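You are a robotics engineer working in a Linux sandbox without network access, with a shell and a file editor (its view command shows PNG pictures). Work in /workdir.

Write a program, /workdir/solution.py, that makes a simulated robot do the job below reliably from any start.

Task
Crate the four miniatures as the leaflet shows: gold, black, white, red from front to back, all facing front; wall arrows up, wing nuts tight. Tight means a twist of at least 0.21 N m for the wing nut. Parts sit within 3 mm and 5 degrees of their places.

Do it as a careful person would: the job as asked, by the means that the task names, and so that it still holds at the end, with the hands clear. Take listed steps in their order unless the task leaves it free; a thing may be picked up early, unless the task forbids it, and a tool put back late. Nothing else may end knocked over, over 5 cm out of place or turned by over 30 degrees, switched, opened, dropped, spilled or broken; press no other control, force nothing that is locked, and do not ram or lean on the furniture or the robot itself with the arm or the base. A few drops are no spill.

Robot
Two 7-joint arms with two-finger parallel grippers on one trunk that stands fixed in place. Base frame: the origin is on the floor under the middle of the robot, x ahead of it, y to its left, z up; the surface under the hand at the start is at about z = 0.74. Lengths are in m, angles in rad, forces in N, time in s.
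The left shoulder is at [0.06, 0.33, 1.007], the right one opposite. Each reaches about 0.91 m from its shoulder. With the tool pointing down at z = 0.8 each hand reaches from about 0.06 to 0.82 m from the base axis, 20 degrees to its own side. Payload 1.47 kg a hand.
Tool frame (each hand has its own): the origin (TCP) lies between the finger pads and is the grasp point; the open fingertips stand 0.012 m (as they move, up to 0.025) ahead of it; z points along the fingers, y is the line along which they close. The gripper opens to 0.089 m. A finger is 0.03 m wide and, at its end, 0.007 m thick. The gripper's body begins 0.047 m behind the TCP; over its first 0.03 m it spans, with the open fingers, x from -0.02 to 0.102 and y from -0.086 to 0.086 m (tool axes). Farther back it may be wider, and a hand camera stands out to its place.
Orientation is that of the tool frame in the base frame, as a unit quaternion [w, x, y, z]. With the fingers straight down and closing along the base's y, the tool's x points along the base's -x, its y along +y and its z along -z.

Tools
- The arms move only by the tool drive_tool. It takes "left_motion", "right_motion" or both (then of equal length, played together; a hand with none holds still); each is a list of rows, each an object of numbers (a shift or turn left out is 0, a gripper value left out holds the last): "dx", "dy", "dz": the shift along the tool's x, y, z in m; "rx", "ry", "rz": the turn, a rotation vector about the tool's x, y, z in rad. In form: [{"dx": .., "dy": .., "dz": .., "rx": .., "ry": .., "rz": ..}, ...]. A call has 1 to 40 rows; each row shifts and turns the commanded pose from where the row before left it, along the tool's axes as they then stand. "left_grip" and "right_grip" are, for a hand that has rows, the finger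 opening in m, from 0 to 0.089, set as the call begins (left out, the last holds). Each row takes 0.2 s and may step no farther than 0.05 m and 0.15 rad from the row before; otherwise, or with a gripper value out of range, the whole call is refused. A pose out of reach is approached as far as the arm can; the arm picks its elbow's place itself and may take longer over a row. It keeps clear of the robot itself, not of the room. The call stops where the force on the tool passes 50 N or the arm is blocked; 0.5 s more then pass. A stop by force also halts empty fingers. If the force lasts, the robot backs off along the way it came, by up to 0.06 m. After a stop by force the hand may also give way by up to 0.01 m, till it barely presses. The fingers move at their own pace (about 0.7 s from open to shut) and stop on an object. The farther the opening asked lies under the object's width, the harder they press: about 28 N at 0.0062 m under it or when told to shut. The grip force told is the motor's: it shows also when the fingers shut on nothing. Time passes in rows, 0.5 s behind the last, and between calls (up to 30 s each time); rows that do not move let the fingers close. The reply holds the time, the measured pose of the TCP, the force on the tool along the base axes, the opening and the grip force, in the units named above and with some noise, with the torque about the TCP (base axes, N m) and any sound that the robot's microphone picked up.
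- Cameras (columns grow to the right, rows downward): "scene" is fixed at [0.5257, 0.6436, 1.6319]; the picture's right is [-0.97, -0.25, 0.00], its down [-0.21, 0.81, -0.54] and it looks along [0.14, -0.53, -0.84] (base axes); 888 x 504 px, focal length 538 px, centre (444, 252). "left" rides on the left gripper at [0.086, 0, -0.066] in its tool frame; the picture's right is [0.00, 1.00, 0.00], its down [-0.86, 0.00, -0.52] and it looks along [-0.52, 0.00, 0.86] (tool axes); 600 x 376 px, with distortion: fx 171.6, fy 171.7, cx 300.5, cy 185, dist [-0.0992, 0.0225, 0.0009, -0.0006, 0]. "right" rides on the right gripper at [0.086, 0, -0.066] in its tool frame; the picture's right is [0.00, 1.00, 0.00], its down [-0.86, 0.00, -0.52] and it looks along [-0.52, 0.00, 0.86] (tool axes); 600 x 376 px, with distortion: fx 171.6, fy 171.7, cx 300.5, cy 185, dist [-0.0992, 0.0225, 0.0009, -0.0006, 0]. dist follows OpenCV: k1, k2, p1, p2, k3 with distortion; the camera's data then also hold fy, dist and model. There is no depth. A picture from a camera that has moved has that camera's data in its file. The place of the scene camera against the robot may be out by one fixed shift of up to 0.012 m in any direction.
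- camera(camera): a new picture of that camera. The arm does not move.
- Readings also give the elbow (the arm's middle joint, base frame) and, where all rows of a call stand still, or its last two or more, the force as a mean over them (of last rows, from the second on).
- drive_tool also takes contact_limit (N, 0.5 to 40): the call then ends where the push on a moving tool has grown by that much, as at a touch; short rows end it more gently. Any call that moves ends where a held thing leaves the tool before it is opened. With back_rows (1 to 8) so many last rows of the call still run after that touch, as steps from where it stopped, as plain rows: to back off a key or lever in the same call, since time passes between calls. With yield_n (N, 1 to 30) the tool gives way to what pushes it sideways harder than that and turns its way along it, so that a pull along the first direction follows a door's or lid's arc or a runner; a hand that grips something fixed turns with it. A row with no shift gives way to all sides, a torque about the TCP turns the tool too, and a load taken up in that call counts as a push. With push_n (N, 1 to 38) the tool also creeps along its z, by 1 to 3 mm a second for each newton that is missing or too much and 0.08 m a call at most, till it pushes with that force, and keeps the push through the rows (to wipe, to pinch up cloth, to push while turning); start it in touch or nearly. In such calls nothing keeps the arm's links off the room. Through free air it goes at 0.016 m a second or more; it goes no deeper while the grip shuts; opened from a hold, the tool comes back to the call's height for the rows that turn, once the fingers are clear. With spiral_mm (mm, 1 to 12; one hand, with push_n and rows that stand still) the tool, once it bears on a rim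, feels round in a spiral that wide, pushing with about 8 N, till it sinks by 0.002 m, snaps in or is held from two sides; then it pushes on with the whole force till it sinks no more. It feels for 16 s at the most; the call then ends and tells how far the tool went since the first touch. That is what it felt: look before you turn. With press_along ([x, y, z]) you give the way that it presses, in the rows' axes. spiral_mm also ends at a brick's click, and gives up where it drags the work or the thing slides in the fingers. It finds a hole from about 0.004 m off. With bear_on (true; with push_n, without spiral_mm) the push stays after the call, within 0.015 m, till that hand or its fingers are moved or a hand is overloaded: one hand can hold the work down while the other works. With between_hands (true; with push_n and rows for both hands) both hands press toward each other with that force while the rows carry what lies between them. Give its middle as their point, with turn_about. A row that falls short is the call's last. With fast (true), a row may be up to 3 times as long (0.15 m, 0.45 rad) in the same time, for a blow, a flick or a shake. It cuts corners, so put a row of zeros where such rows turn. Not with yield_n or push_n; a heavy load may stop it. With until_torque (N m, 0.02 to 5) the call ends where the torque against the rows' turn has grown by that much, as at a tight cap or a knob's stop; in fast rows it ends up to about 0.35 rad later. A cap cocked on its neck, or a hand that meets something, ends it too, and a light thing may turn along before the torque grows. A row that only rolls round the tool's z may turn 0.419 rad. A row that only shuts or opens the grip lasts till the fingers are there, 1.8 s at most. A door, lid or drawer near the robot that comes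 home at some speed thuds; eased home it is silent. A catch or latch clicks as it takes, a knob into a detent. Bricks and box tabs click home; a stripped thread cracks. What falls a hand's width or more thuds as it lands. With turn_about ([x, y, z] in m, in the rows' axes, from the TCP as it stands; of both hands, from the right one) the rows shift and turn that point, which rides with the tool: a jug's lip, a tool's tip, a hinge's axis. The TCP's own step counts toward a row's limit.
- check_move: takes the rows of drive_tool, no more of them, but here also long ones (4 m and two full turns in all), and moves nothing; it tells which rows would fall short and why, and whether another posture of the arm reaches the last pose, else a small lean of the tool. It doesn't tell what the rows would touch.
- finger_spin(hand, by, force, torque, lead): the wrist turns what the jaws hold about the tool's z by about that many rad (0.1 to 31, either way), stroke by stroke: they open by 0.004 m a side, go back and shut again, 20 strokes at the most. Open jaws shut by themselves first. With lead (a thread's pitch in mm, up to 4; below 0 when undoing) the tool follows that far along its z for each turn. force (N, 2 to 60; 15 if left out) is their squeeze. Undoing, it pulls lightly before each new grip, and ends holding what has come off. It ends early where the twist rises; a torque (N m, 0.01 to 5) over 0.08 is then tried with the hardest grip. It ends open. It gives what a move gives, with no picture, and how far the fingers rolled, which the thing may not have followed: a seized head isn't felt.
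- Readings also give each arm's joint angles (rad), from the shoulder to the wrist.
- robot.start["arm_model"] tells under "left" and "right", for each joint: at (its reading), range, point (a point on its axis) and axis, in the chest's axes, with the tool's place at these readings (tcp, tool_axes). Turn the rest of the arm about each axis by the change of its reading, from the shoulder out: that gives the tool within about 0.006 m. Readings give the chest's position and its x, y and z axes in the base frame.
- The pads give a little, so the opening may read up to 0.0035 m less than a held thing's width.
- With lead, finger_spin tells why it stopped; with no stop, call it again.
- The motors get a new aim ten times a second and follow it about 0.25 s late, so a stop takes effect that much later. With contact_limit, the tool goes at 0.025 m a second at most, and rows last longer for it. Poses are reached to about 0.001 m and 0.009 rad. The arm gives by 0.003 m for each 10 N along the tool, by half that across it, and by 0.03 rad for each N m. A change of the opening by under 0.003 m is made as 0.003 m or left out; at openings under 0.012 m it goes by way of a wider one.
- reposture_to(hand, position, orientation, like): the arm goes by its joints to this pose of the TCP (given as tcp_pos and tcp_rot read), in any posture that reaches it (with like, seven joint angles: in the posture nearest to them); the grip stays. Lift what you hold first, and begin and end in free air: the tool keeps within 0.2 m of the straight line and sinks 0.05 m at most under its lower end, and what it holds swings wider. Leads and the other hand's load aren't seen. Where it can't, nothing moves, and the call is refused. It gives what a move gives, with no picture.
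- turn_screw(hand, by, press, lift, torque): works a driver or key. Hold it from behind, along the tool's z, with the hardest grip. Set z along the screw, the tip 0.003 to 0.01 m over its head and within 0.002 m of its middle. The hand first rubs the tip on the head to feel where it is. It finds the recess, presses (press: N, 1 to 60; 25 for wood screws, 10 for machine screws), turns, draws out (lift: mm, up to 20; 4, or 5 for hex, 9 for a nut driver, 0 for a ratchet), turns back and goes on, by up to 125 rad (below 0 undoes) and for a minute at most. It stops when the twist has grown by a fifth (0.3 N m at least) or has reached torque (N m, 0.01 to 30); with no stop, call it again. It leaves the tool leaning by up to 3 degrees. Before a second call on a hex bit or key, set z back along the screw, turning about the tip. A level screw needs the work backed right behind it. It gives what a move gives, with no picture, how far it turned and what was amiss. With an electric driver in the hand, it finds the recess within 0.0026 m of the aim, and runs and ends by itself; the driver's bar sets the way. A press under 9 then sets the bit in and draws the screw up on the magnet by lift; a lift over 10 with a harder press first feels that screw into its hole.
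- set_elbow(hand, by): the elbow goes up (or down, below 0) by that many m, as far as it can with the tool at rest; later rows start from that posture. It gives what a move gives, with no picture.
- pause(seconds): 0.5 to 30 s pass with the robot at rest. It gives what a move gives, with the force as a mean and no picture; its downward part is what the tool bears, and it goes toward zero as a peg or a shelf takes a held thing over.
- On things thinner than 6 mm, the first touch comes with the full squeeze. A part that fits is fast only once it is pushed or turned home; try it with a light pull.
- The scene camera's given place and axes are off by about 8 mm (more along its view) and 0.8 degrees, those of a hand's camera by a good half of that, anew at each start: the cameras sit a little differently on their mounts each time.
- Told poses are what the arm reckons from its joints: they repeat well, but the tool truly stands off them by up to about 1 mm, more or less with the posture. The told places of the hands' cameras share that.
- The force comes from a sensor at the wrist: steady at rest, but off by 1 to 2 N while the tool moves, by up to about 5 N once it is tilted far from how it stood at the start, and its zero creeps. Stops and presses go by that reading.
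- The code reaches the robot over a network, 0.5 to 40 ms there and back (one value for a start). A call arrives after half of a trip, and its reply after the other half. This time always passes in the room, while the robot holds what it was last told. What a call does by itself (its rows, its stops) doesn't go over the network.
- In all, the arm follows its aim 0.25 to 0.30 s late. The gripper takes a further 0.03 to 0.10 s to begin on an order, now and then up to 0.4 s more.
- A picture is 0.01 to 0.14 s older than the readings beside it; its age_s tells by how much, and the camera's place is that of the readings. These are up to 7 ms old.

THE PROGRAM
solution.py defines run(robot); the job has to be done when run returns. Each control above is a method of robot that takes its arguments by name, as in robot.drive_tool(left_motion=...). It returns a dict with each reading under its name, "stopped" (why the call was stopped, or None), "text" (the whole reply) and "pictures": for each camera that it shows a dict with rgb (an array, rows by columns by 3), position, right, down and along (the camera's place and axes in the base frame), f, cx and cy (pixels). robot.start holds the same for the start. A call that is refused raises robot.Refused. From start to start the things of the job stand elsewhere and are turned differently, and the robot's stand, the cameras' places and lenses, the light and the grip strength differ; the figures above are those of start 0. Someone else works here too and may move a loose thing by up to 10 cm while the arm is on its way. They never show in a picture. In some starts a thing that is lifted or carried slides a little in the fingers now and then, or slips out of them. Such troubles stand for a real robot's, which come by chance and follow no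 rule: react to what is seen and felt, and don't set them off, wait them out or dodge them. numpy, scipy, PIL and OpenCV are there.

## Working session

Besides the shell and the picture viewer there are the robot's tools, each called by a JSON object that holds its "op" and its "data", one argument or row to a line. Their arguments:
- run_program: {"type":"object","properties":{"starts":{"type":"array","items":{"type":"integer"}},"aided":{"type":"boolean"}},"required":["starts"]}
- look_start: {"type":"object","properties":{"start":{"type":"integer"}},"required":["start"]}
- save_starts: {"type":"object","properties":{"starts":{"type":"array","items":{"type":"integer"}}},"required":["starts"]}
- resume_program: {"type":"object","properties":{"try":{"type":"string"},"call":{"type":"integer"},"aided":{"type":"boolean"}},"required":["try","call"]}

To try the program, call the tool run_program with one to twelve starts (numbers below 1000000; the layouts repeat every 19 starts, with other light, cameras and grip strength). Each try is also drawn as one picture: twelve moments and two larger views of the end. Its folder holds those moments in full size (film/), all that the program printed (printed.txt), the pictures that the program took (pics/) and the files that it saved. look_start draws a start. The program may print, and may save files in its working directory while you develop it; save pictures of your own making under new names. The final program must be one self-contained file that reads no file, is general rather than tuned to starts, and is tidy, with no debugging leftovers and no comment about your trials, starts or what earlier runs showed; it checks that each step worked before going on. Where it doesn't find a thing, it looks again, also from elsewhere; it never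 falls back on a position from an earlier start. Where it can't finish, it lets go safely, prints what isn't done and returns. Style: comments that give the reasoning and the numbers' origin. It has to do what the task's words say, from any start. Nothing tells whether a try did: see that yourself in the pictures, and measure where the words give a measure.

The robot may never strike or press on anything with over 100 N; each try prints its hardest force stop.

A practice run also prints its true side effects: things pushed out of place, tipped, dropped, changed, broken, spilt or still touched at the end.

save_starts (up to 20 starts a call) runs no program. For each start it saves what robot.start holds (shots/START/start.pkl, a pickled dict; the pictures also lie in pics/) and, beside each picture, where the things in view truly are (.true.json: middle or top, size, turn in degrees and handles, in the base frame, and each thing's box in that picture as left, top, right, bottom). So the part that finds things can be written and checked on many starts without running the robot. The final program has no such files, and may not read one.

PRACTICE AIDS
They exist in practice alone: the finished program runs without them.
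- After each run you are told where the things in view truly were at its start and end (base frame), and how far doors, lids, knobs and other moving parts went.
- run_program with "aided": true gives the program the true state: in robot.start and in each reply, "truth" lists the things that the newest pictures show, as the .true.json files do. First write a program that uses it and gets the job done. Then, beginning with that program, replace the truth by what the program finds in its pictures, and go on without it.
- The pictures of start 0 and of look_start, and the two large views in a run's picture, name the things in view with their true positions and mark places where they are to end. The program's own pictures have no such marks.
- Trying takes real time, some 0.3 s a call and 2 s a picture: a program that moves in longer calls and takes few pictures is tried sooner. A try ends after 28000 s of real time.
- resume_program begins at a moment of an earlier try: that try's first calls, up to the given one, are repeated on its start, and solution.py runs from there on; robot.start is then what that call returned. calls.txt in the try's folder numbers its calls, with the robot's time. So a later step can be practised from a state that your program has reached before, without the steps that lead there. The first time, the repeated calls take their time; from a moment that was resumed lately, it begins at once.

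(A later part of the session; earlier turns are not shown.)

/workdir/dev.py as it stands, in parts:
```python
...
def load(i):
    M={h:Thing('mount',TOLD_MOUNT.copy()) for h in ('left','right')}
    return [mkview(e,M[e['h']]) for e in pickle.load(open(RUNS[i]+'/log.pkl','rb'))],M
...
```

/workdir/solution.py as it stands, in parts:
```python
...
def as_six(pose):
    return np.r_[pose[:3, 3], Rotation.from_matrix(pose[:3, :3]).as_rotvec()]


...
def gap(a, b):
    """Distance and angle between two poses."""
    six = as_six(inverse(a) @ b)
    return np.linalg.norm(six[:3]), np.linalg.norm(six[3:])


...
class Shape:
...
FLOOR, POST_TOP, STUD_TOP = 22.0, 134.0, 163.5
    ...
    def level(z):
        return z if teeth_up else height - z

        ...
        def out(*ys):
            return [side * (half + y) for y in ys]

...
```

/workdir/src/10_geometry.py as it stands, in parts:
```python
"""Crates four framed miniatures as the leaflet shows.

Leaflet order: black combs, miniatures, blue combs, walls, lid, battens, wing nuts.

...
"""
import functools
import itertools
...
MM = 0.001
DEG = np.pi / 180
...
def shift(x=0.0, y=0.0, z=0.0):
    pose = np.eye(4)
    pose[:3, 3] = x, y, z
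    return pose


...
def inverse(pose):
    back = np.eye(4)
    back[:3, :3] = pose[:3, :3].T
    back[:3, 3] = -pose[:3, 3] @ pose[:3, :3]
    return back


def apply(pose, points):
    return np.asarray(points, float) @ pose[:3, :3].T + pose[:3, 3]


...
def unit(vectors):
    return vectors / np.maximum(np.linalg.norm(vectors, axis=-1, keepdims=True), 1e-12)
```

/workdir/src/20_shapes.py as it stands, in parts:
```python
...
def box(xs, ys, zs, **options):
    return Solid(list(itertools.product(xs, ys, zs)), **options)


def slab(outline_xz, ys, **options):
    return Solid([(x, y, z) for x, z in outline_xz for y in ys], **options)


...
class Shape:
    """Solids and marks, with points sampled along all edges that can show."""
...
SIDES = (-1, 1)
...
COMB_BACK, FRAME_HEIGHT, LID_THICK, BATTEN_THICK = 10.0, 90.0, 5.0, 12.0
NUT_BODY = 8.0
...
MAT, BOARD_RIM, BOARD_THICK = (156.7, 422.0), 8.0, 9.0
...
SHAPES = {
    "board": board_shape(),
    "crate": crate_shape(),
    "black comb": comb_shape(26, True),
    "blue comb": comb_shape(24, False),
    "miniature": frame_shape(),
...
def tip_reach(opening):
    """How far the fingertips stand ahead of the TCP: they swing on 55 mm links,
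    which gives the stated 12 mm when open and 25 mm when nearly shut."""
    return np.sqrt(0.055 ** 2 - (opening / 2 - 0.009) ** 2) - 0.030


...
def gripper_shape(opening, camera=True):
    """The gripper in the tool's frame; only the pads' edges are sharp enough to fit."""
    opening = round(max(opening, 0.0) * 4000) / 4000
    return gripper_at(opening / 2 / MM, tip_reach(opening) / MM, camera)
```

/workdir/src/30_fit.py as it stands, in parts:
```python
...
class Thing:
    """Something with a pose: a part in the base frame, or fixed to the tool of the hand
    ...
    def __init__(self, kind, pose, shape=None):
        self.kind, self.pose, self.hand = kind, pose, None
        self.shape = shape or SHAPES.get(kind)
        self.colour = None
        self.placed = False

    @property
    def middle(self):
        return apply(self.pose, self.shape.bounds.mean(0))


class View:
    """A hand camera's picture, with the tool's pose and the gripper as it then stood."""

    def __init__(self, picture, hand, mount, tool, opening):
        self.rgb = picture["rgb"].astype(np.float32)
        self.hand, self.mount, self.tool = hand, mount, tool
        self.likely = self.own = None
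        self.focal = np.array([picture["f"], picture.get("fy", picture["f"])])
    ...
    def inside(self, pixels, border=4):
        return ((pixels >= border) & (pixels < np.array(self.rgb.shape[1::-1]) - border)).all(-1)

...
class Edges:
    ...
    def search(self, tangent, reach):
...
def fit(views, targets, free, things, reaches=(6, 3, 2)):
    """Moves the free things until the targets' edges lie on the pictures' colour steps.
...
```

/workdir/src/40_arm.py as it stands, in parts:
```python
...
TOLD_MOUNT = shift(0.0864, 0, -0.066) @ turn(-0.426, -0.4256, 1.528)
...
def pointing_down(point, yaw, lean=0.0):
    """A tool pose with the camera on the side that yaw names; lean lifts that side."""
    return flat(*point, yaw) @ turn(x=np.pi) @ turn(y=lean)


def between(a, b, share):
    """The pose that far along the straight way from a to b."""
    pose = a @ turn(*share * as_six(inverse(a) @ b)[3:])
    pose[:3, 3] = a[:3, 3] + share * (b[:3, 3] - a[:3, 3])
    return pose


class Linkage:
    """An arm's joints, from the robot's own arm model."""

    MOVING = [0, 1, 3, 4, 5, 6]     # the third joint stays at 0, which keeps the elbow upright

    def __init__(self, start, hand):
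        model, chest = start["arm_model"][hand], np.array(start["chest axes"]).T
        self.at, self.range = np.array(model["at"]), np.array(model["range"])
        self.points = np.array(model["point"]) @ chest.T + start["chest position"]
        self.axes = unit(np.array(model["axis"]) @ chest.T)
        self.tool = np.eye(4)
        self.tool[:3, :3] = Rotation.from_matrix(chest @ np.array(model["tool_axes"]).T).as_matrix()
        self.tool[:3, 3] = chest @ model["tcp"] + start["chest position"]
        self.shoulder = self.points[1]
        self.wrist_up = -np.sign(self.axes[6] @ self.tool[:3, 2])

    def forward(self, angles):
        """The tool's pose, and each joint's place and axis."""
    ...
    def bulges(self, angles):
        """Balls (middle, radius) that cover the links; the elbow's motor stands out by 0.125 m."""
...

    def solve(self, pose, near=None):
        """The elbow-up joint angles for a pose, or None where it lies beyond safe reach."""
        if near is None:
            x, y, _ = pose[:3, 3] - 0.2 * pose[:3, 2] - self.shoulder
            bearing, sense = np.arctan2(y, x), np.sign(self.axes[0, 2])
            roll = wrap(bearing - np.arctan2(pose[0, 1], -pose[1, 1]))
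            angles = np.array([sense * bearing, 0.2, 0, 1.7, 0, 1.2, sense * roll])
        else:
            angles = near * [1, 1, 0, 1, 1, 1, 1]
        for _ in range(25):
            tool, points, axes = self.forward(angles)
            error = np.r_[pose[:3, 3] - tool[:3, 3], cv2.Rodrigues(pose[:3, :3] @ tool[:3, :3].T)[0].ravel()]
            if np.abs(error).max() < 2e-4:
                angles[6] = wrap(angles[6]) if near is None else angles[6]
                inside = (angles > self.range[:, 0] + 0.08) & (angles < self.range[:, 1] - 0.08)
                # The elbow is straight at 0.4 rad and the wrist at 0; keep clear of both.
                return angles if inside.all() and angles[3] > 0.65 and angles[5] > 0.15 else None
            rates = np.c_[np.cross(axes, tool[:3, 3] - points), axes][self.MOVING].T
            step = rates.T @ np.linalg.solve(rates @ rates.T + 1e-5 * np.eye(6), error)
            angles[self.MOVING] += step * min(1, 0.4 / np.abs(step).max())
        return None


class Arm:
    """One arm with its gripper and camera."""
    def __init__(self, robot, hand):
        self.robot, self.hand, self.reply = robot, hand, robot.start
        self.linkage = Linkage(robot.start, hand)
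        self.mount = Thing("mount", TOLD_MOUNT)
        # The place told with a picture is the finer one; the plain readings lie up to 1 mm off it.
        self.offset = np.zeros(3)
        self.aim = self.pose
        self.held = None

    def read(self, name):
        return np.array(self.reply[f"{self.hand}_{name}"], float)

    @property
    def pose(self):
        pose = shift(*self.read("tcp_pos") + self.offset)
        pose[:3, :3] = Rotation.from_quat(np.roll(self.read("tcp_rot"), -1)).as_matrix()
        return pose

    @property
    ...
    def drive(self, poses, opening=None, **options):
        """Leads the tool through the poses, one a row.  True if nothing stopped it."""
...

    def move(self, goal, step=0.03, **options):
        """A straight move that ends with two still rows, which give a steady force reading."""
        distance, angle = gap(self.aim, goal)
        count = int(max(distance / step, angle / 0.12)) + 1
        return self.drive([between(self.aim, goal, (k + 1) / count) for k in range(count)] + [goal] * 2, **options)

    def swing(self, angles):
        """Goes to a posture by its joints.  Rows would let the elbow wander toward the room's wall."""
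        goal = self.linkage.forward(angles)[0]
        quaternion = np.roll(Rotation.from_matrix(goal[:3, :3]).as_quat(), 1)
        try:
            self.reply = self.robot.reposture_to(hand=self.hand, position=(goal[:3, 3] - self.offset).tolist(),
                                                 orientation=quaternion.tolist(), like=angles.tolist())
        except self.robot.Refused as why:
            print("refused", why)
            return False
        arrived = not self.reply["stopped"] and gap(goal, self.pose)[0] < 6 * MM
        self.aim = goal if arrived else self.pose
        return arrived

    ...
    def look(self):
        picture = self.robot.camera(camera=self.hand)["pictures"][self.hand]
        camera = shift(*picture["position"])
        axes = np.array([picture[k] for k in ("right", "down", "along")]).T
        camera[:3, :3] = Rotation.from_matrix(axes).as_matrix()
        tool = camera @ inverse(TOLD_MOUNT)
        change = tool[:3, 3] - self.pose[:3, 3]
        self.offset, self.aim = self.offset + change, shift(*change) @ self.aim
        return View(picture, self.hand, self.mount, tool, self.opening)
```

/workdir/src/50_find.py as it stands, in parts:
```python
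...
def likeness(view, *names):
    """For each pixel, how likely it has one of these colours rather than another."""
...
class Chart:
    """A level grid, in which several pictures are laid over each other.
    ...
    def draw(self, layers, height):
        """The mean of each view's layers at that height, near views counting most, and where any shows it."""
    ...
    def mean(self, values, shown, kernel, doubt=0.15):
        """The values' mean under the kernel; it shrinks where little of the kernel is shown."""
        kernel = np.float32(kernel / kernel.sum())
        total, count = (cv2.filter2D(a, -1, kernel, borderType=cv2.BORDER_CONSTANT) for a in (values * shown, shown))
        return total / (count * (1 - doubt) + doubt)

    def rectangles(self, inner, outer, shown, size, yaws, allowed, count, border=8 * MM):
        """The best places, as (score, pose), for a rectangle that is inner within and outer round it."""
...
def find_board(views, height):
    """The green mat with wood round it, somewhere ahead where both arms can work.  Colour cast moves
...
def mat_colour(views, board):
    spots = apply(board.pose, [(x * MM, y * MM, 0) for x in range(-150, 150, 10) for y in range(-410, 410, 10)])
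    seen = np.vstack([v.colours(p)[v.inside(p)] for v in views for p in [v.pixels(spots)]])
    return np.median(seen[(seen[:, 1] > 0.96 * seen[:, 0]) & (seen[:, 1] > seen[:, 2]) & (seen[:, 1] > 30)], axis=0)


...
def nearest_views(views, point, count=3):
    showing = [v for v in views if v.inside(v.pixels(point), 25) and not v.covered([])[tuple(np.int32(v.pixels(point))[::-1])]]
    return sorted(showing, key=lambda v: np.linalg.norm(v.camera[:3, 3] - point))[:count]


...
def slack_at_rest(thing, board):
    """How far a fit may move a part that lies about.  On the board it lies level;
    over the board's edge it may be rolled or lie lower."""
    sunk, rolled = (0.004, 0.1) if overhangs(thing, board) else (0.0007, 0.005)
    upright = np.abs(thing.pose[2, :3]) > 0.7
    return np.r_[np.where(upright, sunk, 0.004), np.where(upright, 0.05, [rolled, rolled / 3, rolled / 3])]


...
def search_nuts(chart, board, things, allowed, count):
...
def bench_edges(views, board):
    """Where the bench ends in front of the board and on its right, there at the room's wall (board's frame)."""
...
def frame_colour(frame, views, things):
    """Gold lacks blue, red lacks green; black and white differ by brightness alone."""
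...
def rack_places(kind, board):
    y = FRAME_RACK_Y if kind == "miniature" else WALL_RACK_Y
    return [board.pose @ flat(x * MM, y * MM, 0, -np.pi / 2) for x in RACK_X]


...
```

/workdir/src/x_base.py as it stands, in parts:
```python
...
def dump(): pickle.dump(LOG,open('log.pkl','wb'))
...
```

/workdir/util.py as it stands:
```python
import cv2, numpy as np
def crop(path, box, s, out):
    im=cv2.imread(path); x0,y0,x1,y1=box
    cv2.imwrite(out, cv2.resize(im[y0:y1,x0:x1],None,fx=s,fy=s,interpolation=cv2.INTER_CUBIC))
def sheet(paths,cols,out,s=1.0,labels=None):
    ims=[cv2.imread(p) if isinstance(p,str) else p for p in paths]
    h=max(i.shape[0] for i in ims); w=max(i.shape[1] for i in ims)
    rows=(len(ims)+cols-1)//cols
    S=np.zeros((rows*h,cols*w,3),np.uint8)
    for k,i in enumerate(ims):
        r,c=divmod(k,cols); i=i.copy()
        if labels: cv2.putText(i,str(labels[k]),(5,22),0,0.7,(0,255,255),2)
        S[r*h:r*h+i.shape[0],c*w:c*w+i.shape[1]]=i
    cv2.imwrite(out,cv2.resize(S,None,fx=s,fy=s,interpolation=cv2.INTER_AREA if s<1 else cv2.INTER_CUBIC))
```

```bash
cd /workdir && cat > src/60_plan.py <<'E'


# ------------------------------------------------------------------ planning

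Hold = collections.namedtuple("Hold", "pose width cost")        # the tool in the part's frame
Way = collections.namedtuple("Way", "poses angles opening cost")  # from a grasp up into free air
Move = collections.namedtuple("Move", "arm hold source goal target")

# Where the fingers take each kind of part, in mm: its width, the heights of the fingertips over
# its underside, and the places along it; best first.  Tips stay 1.5 mm or more over what it rests on.
GRIPS = {
    "black comb": (26, (9, 13), (0, 32, -32)),
    "blue comb": (26, (16.5,), (0, 32, -32)),
    "miniature": (13, (72, 78), (0, 25, -25)),
    "wall": (5, (95, 101.5), (0, 25, -25)),
    "lid": (18, (8,), (0, 20, -20)),
    "batten": (18, (1.8,), (0, 30, -30)),
    "nut": (2.5, (NUT_BODY + 0.7,), (0,)),
}
FINGER = 15.0       # half a finger's width, mm


def hold_at(tips, yaw, lean, width, cost):
    """The hold that has the middle of the fingertips' edge at this point (mm)."""
    pose = pointing_down(np.array(tips) * MM, yaw, lean * DEG) @ shift(z=-tip_reach(width * MM))
    return Hold(pose, width * MM, cost)


@functools.lru_cache(maxsize=None)
def holds(kind):
    """The ways to hold a part, best first.  A lean along the part brings far and near places into reach."""
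    width, heights, places = GRIPS[kind]
    found = []
    for yaw, lean, height, along in itertools.product((0, np.pi), range(-40, 70, 10), heights, places):
        # With a lean, one corner of the tip is the lowest; it keeps that height.  A nut's round body
        # lies under the tip's middle, not under the corner.
        rise = (6.5 if kind == "nut" else FINGER) * abs(np.sin(lean * DEG))
        if kind != "nut" or abs(lean) <= 30:
            found.append(hold_at((along, 0, height + rise), yaw, lean, width,
                                 (lean / 20) ** 2 + abs(along) / 12 + heights.index(height) - lean / 400))
    # To stand a part up that lies on its side, the fingers close along it and come in aslant.
    for side, camera, slant in itertools.product(SIDES, SIDES, (30, 35, 45, 55, 70, 90)):
        sine, cosine = np.sin(slant * DEG), np.cos(slant * DEG)
        if kind == "black comb" and slant < 60:     # the middle tooth; one corner over the ground, one over the back
            y, z, width = FINGER * cosine - 11.5, FINGER * sine + COMB_BACK + 1.5, 18
        elif kind == "nut":     # the wing tips (at z = 16), as deep in the pad's corner as the ground allows
            deep = 5.3 / (sine + cosine)
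            aside = FINGER - deep if slant < 90 else 0
            y, z, width = aside * cosine - deep * sine, 16 - aside * sine - deep * cosine, 32
        else:
            continue
        found.append(hold_at((0, side * y, z), side * camera * np.pi / 2, -camera * slant, width, 6 + slant / 15))
    return sorted(found, key=lambda hold: hold.cost)


class Room:
    """What is known to stand where, and ways for the arms through it."""

    ROOMY = 0.025       # kept on swings, whose exact path the robot chooses
    CLOSE = 0.0008      # kept by the fingers on straight moves

    def __init__(self, arms):
        self.arms, self.things, self.fixtures = arms, [], []

    def furnish(self, board, front, right):
        """The bench, the wall on its right, the shelves (from 1.45 m) and the leaflet.  That stands anywhere
        behind the board and leans back by more than 30 degrees, so a wedge along the board is kept free."""
        back, top = MAT[0] + BOARD_RIM + 5, (1.43 - board.pose[2, 3]) / MM
        solids = (box((front / MM, 900), (-900, 900), (-60, -BOARD_THICK), drawn=False),
                  box((-1200, 900), (right / MM - 100, right / MM), (-300, 900), drawn=False),
                  box((-900, 900), (-900, 900), (top, top + 100), drawn=False),
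                  slab(((back, -BOARD_THICK), (back + 190, 300), (900, 300), (900, -BOARD_THICK)), (-300, 700), drawn=False))
        self.fixtures = [Thing("fixture", board.pose, Shape([solid])) for solid in solids]

    def near(self, low, high, skip):
        """The standing things whose bounds reach into a box."""
        return [t for t in self.things + self.fixtures if t.hand is None and t not in skip
                and (t.extent[0] < high).all() and (t.extent[1] > low).all()]

    def clearance(self, movers, skip=(), far=ROOMY):
        """How near the (shape, pose) pairs come to anything, up to far."""
        for shape, pose in movers:
            skin = apply(pose, shape.skin)
            for thing in self.near(skin.min(0) - far, skin.max(0) + far, skip):
                far = min(far, thing.shape.clearance(apply(inverse(thing.pose), skin), far).min(),
                          shape.clearance(apply(inverse(pose) @ thing.pose, thing.shape.skin), far).min())
                if far <= 0:
                    return far
        return far

    def link_clearance(self, arm, angles):
        """How near an arm's links come to the room and to the other arm."""
        balls, least = arm.linkage.bulges(angles), self.ROOMY
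        for thing in self.near(balls[:, :3].min(0) - 0.1, balls[:, :3].max(0) + 0.1, ()):
            least = min(least, (thing.shape.clearance(apply(inverse(thing.pose), balls[:, :3])) - balls[:, 3]).min())
        mine, theirs = arm.hull(angles), next(a for a in self.arms if a is not arm).parked_hull
        return min(least, (np.linalg.norm(mine[:, None, :3] - theirs[:, :3], axis=2) - mine[:, 3:] - theirs[:, 3]).min())

    def posture(self, arm, tool, near=None):
        """Joint angles for a tool pose with the links clear, or None.  Folded back farther than
        1.2 rad at the shoulder, the robot refuses to swing."""
        angles = arm.linkage.solve(tool, near)
        return angles if angles is not None and angles[1] > -1.2 and self.link_clearance(arm, angles) > 0.012 else None

    def way(self, arm, part, pose, hold):
        """The way by which an arm lifts a part from this pose (or brings it there), or None."""
        tool = pose @ hold.pose
        angles = self.posture(arm, tool)
        if angles is None:
            return None
        # Under 12 mm the fingers would go by way of a wider opening.
        for cost, opening in enumerate(np.maximum(hold.width + np.array([0.014, 0.009, 0.005]), 0.013)):
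            gripper = gripper_shape(opening)
            if all(self.clearance([(gripper, shift(z=z) @ tool)], [part], 0.003) > self.CLOSE for z in (0, 0.015)):
                break
        else:
            return None
        poses, carried, free = [tool], inverse(hold.pose), None
        inward = unit((arm.linkage.shoulder - tool[:3, 3]) * (1, 1, 0))
        while len(poses) < 20:
            # Straight up while that is in reach; then, once the part is free, up and toward the shoulder.
            for step in (np.array([0, 0, 0.02]), 0.02 * inward + (0, 0, 0.01)):
                tool = shift(*step) @ poses[-1]
                movers = [(gripper, tool), (part.shape, tool @ carried)]
                higher = self.posture(arm, tool, angles)
                if higher is not None and self.clearance(movers[:1 + step[:2].any()], [part], 0.005) > (
                        0.004 if step[:2].any() else self.CLOSE):
                    cost += 0.3 * step[:2].any()
                    break
            else:
                return free
            poses, angles = poses + [tool], higher
            if tool[2, 3] - poses[0][2, 3] > 0.075 and self.clearance(movers, [part]) >= self.ROOMY:
                free = Way(poses, angles, opening, cost)
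                low = np.vstack([apply(at, shape.corners) for shape, at in movers]).min(0)
                if not self.near(np.r_[tool[:2, 3] - 0.13, low[2] - self.ROOMY], tool[:3, 3] + 0.13, [part] + self.fixtures):
                    break
        return free

    def best_move(self, part, pose, goals):
        """The cheapest way for one arm to take a part from this pose to one of the goals, or None."""
        best, least = None, np.inf
        for hold in holds(part.kind):
            if hold.cost >= least:
                break
            for arm in self.arms:
                tools = [at @ hold.pose for at in goals]
                if not arm.linkage.may_reach(pose @ hold.pose) or not any(map(arm.linkage.may_reach, tools)):
                    continue
                source = self.way(arm, part, pose, hold)
                for goal in goals if source else ():
                    target = self.way(arm, part, goal, hold)
                    if target:
                        # Little turning of the joints, and the wrist's roll far from its stops.
                        cost = (hold.cost + 0.4 * (source.cost + target.cost) + 0.1 * np.abs(source.angles - target.angles).max()
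                                + 0.3 * sum(max(abs(way.angles[6]) - 2.4, 0) for way in (source, target)))
                        if cost < least:
                            best, least = Move(arm, hold, source, goal, target), cost
                        if len(goals) > 4:
                            break
            least -= 0.05 if best else 0        # a fair move ends the search soon
        return best

    def route(self, arm, goal):
        """Postures that lead to the goal with room all round, or None; raising the shoulder gives the detours."""
        def room(angles):
            tool = arm.linkage.forward(angles)[0]
            movers = [(gripper_shape(arm.opening), tool)] + ([(arm.held.shape, tool @ arm.held.pose)] if arm.held else [])
            return min(self.clearance(movers), self.link_clearance(arm, angles) + 0.008)

        def free(a, b):
            count = int(np.abs((b - a) * (12, 12, 8, 10, 6, 6, 4)).max()) + 1
            return all(room(a + (b - a) * (k + 1) / count) > needed for k in range(count))

        start = arm.angles
        needed, raised = min(0.018, 0.8 * room(start), 0.8 * room(goal)), -np.eye(7)[1]
        options = [[]] + [vias for up in (0.15, 0.3, 0.5) for vias in (
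            [(start + goal) / 2 + up * raised], [start + up * raised], [goal + up * raised],
            [start + up * raised, goal + up * raised])] + [[arm.park], [start + 0.3 * raised, arm.park, goal + 0.3 * raised]]
        for vias in options:
            if all(via[1] > -1.25 for via in vias) and all(map(free, [start] + vias, vias + [goal])):
                return vias + [goal]
        return None

    def camera_posture(self, arm, point, distance, yaw):
        """A posture from which the camera looks down at a point, about as asked; or None."""
        for farther, aside, lean in itertools.product((1, 1.15, 1.35), (0, 25, -25, 55, -55), (20, 5, 35, -10, 50)):
            tool = pointing_down((0, 0, 0), yaw + aside * DEG, lean * DEG)
            camera = tool @ TOLD_MOUNT
            tool[:3, 3] = point - camera[:3, 3] - farther * distance * camera[:3, 2]
            angles = self.posture(arm, tool)
            if angles is not None and self.clearance([(gripper_shape(arm.opening), tool)]) >= self.ROOMY:
                return angles
        return None
E
python - <<'E'
s=open('src/10_geometry.py').read()
s=s.replace('import functools','import collections\nimport functools')
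open('src/10_geometry.py','w').write(s)
s=open('src/30_fit.py').read()
s=s.replace('''        return apply(self.pose, self.shape.bounds.mean(0))
''','''        return apply(self.pose, self.shape.bounds.mean(0))

    @property
    def extent(self):
        """The lowest and highest corner of an upright box round it."""
        if self.boxed is not self.pose:
            corners = apply(self.pose, self.shape.corners)
            self.boxed, self.box = self.pose, (corners.min(0), corners.max(0))
        return self.box
''').replace("        self.colour = None\n","        self.colour = self.boxed = self.box = None\n")
open('src/30_fit.py','w').write(s)
s=open('src/40_arm.py').read()
s=s.replace('''    def solve(self, pose, near=None):
        """The elbow-up joint angles for a pose, or None where it lies beyond safe reach."""
''','''    def may_reach(self, pose):
        """A quick test: the tool doesn't point upward, and the wrist is within the stretched arm's length."""
        return pose[2, 2] < -0.3 and np.linalg.norm(pose[:3, 3] - self.hand * pose[:3, 2] - self.shoulder) < self.stretch

    def solve(self, pose, near=None):
        """The elbow-up joint angles for a pose, or None where it lies beyond safe reach."""
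        if not self.may_reach(pose):
            return None
''').replace('''        self.wrist_up =''','''        self.hand = (self.tool[:3, 3] - self.points[6]) @ self.tool[:3, 2]
        self.stretch = 0.73
        self.wrist_up =''')
s=s.replace('''        self.held = None
''','''        self.held = None
        # Parked, the hand stands high on its own side, out of the other's way.
        side = np.sign(self.linkage.shoulder[1])
        self.park = self.linkage.solve(pointing_down((0.38, 0.36 * side, 1.10), max(side, 0) * 40 * DEG))
        self.parked_hull = self.hull(self.park)

    def hull(self, angles):
        """Balls (middle, radius) round the links and the gripper."""
        hand = apply(self.linkage.forward(angles)[0], [(0, 0, -0.03), (0, 0, -0.11), (0.08, 0, -0.08)])
        return np.vstack([self.linkage.bulges(angles), np.c_[hand, (0.07, 0.07, 0.04)]])
''')
open('src/40_arm.py','w').write(s)
E
cat > t14.py <<'E'
from dev import *
class R: pass
def mkarms(i):
    r=R(); r.start=pickle.load(open('shots/%d/start.pkl'%i,'rb')); return [Arm(r,h) for h in('left','right')]
if __name__=='__main__':
  for a in mkarms(0):
    L=a.linkage; print(a.hand,'park',a.park,'hand',L.hand,L.points,L.range.T)
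    for lean in(0,30,60):
      for z in (.8,1.):
        for r in np.arange(.9,.5,-.005):
            T=pointing_down((.06+r,L.shoulder[1],z),0,lean*DEG); L.stretch=2
            if L.solve(T) is not None: print(lean,z,round(r,3),np.linalg.norm(T[:3,3]-L.hand*T[:3,2]-L.shoulder)); break
    break
  print([ (k,len(holds(k))) for k in GRIPS],len(gripper_shape(.03).skin),{k:len(s.skin) for k,s in SHAPES.items()})
E
python t14.py
```

```text
left park [-0.09 -0.52  0.    2.14  0.    1.52  0.61] hand 0.149800022509001 [[0.06 0.33 1.01]
 [0.06 0.33 1.01]
 [0.03 0.45 1.27]
 [0.08 0.44 1.28]
 [0.38 0.27 1.26]
 [0.38 0.27 1.26]
 [0.45 0.23 1.17]] [[-3.05 -2.02 -3.05 -0.05 -3.05 -1.66 -3.05]
 [ 3.05  2.06  3.05  3.16  3.05  3.11  3.05]]
0 0.8 0.715 0.7173162471664576
0 1.0 0.67 0.685080088349217
30 0.8 0.83 0.7590750139101351
30 1.0 0.81 0.7453065457816415
60 1.0 0.89 0.7633273166769579
[('black comb', 148), ('blue comb', 66), ('miniature', 132), ('wall', 132), ('lid', 66), ('batten', 66), ('nut', 38)] 1120 {'board': 2204, 'crate': 3647, 'black comb': 550, 'blue comb': 546, 'miniature': 392, 'wall': 232, 'lid': 428, 'batten': 188, 'nut': 145}
```

```bash
cd /workdir && python - <<'E'
s=open('src/40_arm.py').read()
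s=s.replace('''        self.hand = (self.tool[:3, 3] - self.points[6]) @ self.tool[:3, 2]
        self.stretch = 0.73
''','''        # The wrist lies behind the TCP and beside the tool's axis, at most a stretched arm from the shoulder.
        wrist = apply(inverse(self.tool), self.points[5])
        self.behind, self.beside = wrist[2], np.hypot(*wrist[:2])
        self.stretch = np.linalg.norm(self.forward(self.STRAIGHTEST * np.eye(7)[3])[1][5] - self.shoulder)
''').replace('''        return pose[2, 2] < -0.3 and np.linalg.norm(pose[:3, 3] - self.hand * pose[:3, 2] - self.shoulder) < self.stretch
''','''        x, y, z = apply(inverse(pose), self.shoulder)
        return pose[2, 2] < -0.3 and np.hypot(np.hypot(x, y) - self.beside, z - self.behind) < self.stretch
''').replace('''keeps the elbow upright
''','''keeps the elbow upright
    STRAIGHTEST = 0.65              # the elbow is straight at 0.4 rad, and stiff to steer near it
''').replace('''                # The elbow is straight at 0.4 rad and the wrist at 0; keep clear of both.
                return angles if inside.all() and angles[3] > 0.65 and angles[5] > 0.15 else None''','''                # A straight wrist (0 rad) would make its neighbours spin.
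                return angles if inside.all() and angles[3] > self.STRAIGHTEST and angles[5] > 0.15 else None''')
a=s.index('    def move(self'); b=s.index('    def swing(')
s=s[:a]+'''    def move(self, *goals, step=0.025, **options):
        """Straight moves, ending with two still rows, which give a steady force reading."""
        poses = [self.aim]
        for goal in goals:
            start = poses[-1]
            distance, angle = gap(start, goal)
            count = int(max(distance / step, angle / 0.1)) + 1
            poses += [between(start, goal, (k + 1) / count) for k in range(count)]
        return self.drive(poses[1:] + [poses[-1]] * 2, **options)

    def centre(self, goal):
        """Brings the tool to a pose as exactly as it goes: the joints settle in steps of about 1 mm,
        but are read finely.  Returns the shift of the aim that this took."""
        extra = np.zeros(3)
        for _ in range(5):
            if not self.move(shift(*extra) @ goal):
                break
            off = goal[:3, 3] - self.pose[:3, 3]
            if np.linalg.norm(off[:2]) < 0.3 * MM:
                break
            extra = (extra + 0.7 * off).clip(-1.5 * MM, 1.5 * MM)
        return shift(*extra)

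'''+s[b:]
s=s.replace('''        except self.robot.Refused as why:
            print("refused", why)
            return False''','''        except self.robot.Refused:
            return False''')
open('src/40_arm.py','w').write(s)
E
cat > src/70_job.py <<'E'


# ------------------------------------------------------------------ the cell: moving about and looking

class Trouble(Exception):
    """A step did not work out."""


LOOSE_PARTS = {"lid": 1, "blue comb": 2, "black comb": 2, "batten": 2, "nut": 4}
# How far fits may move a camera's mount, and the board or the crate; both stand level.
MOUNT_SLACK = (0.005, 0.005, 0.005, 0.01, 0.01, 0.01)
LEVEL = (0.004, 0.004, 0.003, 0.002, 0.002, 0.02)


def note(*a): pass


class Cell:
    """The arms, and what they have found on the bench."""

    def __init__(self, robot):
        self.robot = robot
        self.arms = self.left, self.right = [Arm(robot, hand) for hand in ("left", "right")]
        self.room = Room(self.arms)
        self.things = self.room.things
        self.board = self.crate = self.edges = None

    def parts(self, kind, placed=False):
        return [t for t in self.things if t.kind == kind and (t.seat is not None) == placed]

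    def go(self, arm, angles):
        """Swings an arm to a posture, with the other one parked."""
        for other in self.arms:
            if other is not arm and angles is not arm.park and not other.parked:
                self.go(other, other.park)
        for _ in range(3):
            route = self.room.route(arm, angles)
            if route and all(map(arm.swing, route)):
                arm.parked = angles is arm.park
                return
            note('go failed', arm.hand, arm.angles, angles, route, arm.reply['stopped'])
            arm.parked = False
            arm.move(shift(z=0.04) @ arm.pose, contact_limit=10)
        raise Trouble(f"the {arm.hand} arm found no way")

    def look_at(self, arm, point, distance, yaw):
        """A list with one picture of a point, or with none if the arm can't look there."""
        angles = self.room.camera_posture(arm, np.array(point), distance, yaw * DEG)
        if angles is None:
            return []
        self.go(arm, angles)
        return [arm.look()]

    def scan(self, arm, spots, distance):
        """Pictures of (x, y, yaw) spots on the board."""
        return [view for x, y, yaw in spots
                for view in self.look_at(arm, apply(self.board.pose, (x, y, 0)), distance, yaw)]

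    def place_board(self, views):
        pose = find_board(views, 0.74 + BOARD_THICK * MM)
        if pose is not None:
            self.board = Thing("board", pose)
            for arm in self.arms:
                arm.mount.colour = mat_colour([v for v in views if v.hand == arm.hand], self.board)
            self.edges = bench_edges(views, self.board)
            self.room.furnish(self.board, *self.edges)
        return pose is not None

    def chart(self, views, cell, around=None):
        """A chart of the bench, or of 0.25 m of it round a point, and where on it something can lie."""
        xs, ys = (self.edges[0] - 0.05, 0.27), (self.edges[1], 0.47)
        if around is not None:
            xs, ys = (np.clip(np.add(at, (-0.25, 0.25)), *limits)
                      for at, limits in zip(apply(inverse(self.board.pose), around), (xs, ys)))
        known = [t for t in self.things if t is not self.board and t.hand is None]
        chart = Chart(self.board.pose, xs, ys, cell, views, known)
        return chart, known, (chart.xs[:, None] > self.edges[0] + 0.005) & (chart.xs[:, None] < 0.2) & (chart.ys > self.edges[1] + 0.02)

    def find(self, kind, views, count, around=None):
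        """Up to that many parts of a kind that are not known yet."""
        chart, known, allowed = self.chart(views, 2 * MM if kind == "nut" else 3 * MM, around)
        if kind == "nut":
            return [nut for score, nut in search_nuts(chart, self.board, known, allowed, count)[:count] if score > 0.18]
        return search(kind, chart, self.board, known + [self.board], allowed, count)

    def survey(self):
        """Finds the board, calibrates the cameras on it and on the crate, and finds all parts."""
        views = [arm.view(self.robot.start["pictures"][arm.hand]) for arm in self.arms]
        if not self.place_board(views):
            for arm in self.arms:
                arm.swing(arm.park)
                views.append(arm.look())
            if not self.place_board(views):
                raise Trouble("the board is not in sight")
        # Until the parts are known, all over the board counts as taken up to the studs' height.
        self.things.append(Thing("fixture", self.board.pose, Shape([box((-200, 200), (-500, 430), (0, 140), drawn=False)])))
        views += self.scan(self.right, [(0, -0.25, 0)], 0.42) + self.scan(self.left, [(0, 0.25, 0)], 0.42)
        self.place_board(views)
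        racked = [Thing(kind, pose) for kind in ("miniature", "wall") for pose in rack_places(kind, self.board)]
        self.things[:] = [self.board] + racked
        self.crate = self.spot_crate(views)
        self.things.append(self.crate)
        views += self.scan(self.left, [(0.04, 0.27, 0), (-0.06, 0.27, 0)], 0.32)
        middle = apply(self.crate.pose, (0, 0, 0.06))
        for arm, yaws in ((self.left, (70, 0, -100)), (self.right, (100, 0, -70))):
            views += [view for yaw in yaws for view in self.look_at(arm, middle - (0.04, 0, 0), 0.26, yaw)]
        self.calibrate(views[2:])
        views += self.scan(self.right, [(-0.09, -0.16, 0), (0.08, -0.2, 20), (0.06, -0.4, 20), (-0.09, -0.4, 0)], 0.28)
        self.sort_racks(racked, views[2:])
        self.find_loose(views[2:], LOOSE_PARTS)
        self.refine(views[2:])

    def spot_crate(self, views):
        """The crate's floor is a wooden square like the lid, but lies nearer the board's middle."""
        chart, _, allowed = self.chart(views, 4 * MM)
        wood, shown = chart.draw(lambda view: [likeness(view, "wood", "bench")], FLOOR * MM)
        (score, place), = chart.rectangles(wood, 1 - wood, shown, (0.176, 0.176), np.arange(-20, 21, 4) * DEG,
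                                           (np.abs(chart.xs[:, None]) < 0.1) & (np.abs(chart.ys) < 0.12), 1)
        note('crate', score, as_six(inverse(self.board.pose) @ place) * 1000)
        if score < 0.15:
            raise Trouble("the crate is not in sight")
        return Thing("crate", place)

    def calibrate(self, views):
        """The mounts are up to 20 mm off.  Crate and board bring them close; only then are the fingers,
        which lie so near that they shift by many pixels, found where the model has them."""
        free = {self.crate: LEVEL, self.board: LEVEL, **{arm.mount: MOUNT_SLACK for arm in self.arms}}
        known = [self.crate, self.board]
        for targets, reaches in ((known, (14, 9, 5, 3)), (known + [v.gripper for v in views], (8, 5, 3, 2))):
            support = fit(views, targets, free, self.things, reaches)
        note('calibrated', np.round([s[0] for s in support], 2), [as_six(inverse(TOLD_MOUNT) @ a.mount.pose) * 1000 for a in self.arms])
        if min(support[0][0], support[1][0]) < 0.5:
            raise Trouble("the cameras could not be calibrated")
        self.edges = bench_edges(views, self.board)
        self.room.furnish(self.board, *self.edges)

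    def sort_racks(self, racked, views):
        places = [pose for kind in ("miniature", "wall") for pose in rack_places(kind, self.board)]
        for part, part.pose in zip(racked, places):
            near = nearest_views(views, part.middle, 4)
            support = fit(near, [part], {part: IN_RACK}, self.things)[0][0]
            if part.kind == "miniature":
                part.colour = frame_colour(part, near, self.things)
            note(part.kind, part.colour, round(support, 2))

    def find_loose(self, views, counts):
        """Finds the parts that lie about; for any that are missing, it looks again from elsewhere."""
        for spots in ([], [(-0.14, -0.05, 40), (-0.14, -0.3, -40), (0.1, -0.3, 50), (0, -0.48, -30)], [(-0.14, 0.15, 0), (0, 0.3, 40)]):
            for x, y, yaw in spots:
                views = views + self.scan(self.right if y < 0 else self.left, [(x, y, yaw)], 0.25)
            missing = {kind: count - sum(t.kind == kind for t in self.things) for kind, count in counts.items()}
            for kind, count in missing.items():
                found = self.find(kind, views, count) if count else []
                self.things += found
                missing[kind] -= len(found)
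            note('missing', missing)
            if not any(missing.values()):
                return

    def refine(self, views):
        """All parts and both mounts together: the more is seen from different places, the better the mounts."""
        parts = [t for t in self.things if t.kind in GRIPS and t.kind != "nut"]
        free = {t: IN_RACK if t.kind in ("miniature", "wall") else slack_at_rest(t, self.board) for t in parts}
        free.update({self.crate: LEVEL, self.board: LEVEL, **{arm.mount: MOUNT_SLACK for arm in self.arms}})
        fit(views, parts + [self.crate, self.board] + [v.gripper for v in views], free, self.things, (3, 2))
        note('refined', [as_six(inverse(TOLD_MOUNT) @ a.mount.pose) * 1000 for a in self.arms])
E
python - <<'E'
s=open('/workdir/src/40_arm.py').read()
s=s.replace('''        picture = self.robot.camera(camera=self.hand)["pictures"][self.hand]
        camera =''','''        return self.view(self.robot.camera(camera=self.hand)["pictures"][self.hand])

    def view(self, picture):
        camera =''').replace("        self.parked_hull = self.hull(self.park)\n","        self.parked, self.parked_hull = False, self.hull(self.park)\n")
open('/workdir/src/40_arm.py','w').write(s)
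s=open('/workdir/src/30_fit.py').read()
s=s.replace("        self.placed = False\n","        self.seat = None        # once it is packed, its pose in the crate's frame\n")
open('/workdir/src/30_fit.py','w').write(s)
E
cat > src/x_dev.py <<'E'

# ---- dev only
import pickle,time,os,traceback
np.set_printoptions(precision=2,suppress=True,linewidth=200)
_T0=time.process_time(); _CELL=[None]; VIEWS=[]
def note(*a):
    c=_CELL[0]; t=max(x.reply['time'] for x in c.arms) if c else 0
    with open('log.txt','a') as f: print('%6.1f cpu%5.1f'%(t,time.process_time()-_T0),*a,file=f)
_view=Arm.view
def _v(self,picture):
    v=_view(self,picture); v.n=len(VIEWS); c=_CELL[0]
    e=dict(tag='',h=self.hand,rgb=v.rgb.astype(np.uint8),tool=v.tool,focal=v.focal,centre=v.centre,lens=v.lens,opening=self.opening,time=self.reply['time'])
    VIEWS.append(e); os.makedirs('views',exist_ok=True); pickle.dump(e,open('views/%03d.pkl'%v.n,'wb')); return v
Arm.view=_v
def state(c): return dict(things=[dict(kind=t.kind,pose=t.pose,hand=t.hand,colour=t.colour,seat=t.seat) for t in c.things],mounts={a.hand:(a.mount.pose,a.mount.colour) for a in c.arms},edges=c.edges,offsets={a.hand:a.offset for a in c.arms},n=len(VIEWS))
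def save(c,name): pickle.dump(state(c),open(name+'.pkl','wb'))
def restore(c,path):
    s=pickle.load(open(path,'rb')); c.things[:]=[]
    for d in s['things']:
        t=Thing(d['kind'],d['pose']); t.hand,t.colour,t.seat=d['hand'],d['colour'],d['seat']; c.things.append(t)
    c.board,c.crate=[[t for t in c.things if t.kind==k][0] for k in('board','crate')]
    c.edges=s['edges']; c.room.furnish(c.board,*c.edges)
    for a in c.arms:
        a.mount.pose,a.mount.colour=s['mounts'][a.hand]; a.offset=s['offsets'][a.hand]; a.aim=a.pose
        a.held=next((t for t in c.things if t.hand==a.hand),None)
E
cat > src/x9.py <<'E'
def run(robot):
    c=Cell(robot); _CELL[0]=c
    try:
        c.survey(); save(c,'survey'); note('done',[(t.kind,np.round(t.middle*1000).astype(int).tolist()) for t in c.things])
    except Exception: note(traceback.format_exc())
E
cat > build.sh <<'E'
#!/bin/bash
# ./build.sh [extra dev file]: concatenates the final sources (plus dev hooks and a dev file) into solution.py
cd /workdir; if [ -n "$1" ]; then cat src/[1-9][0-9]_*.py src/x_dev.py $1 > solution.py; else cat src/[1-9][0-9]_*.py > solution.py; fi; python -m py_compile solution.py
E
./build.sh src/x9.py; python t14.py | head -3
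```

```text
Traceback (most recent call last):
  File "/workdir/t14.py", line 7, in <module>
    L=a.linkage; print(a.hand,'park',a.park,'hand',L.hand,L.points,L.range.T)
                                                   ^^^^^^
AttributeError: 'Linkage' object has no attribute 'hand'
```

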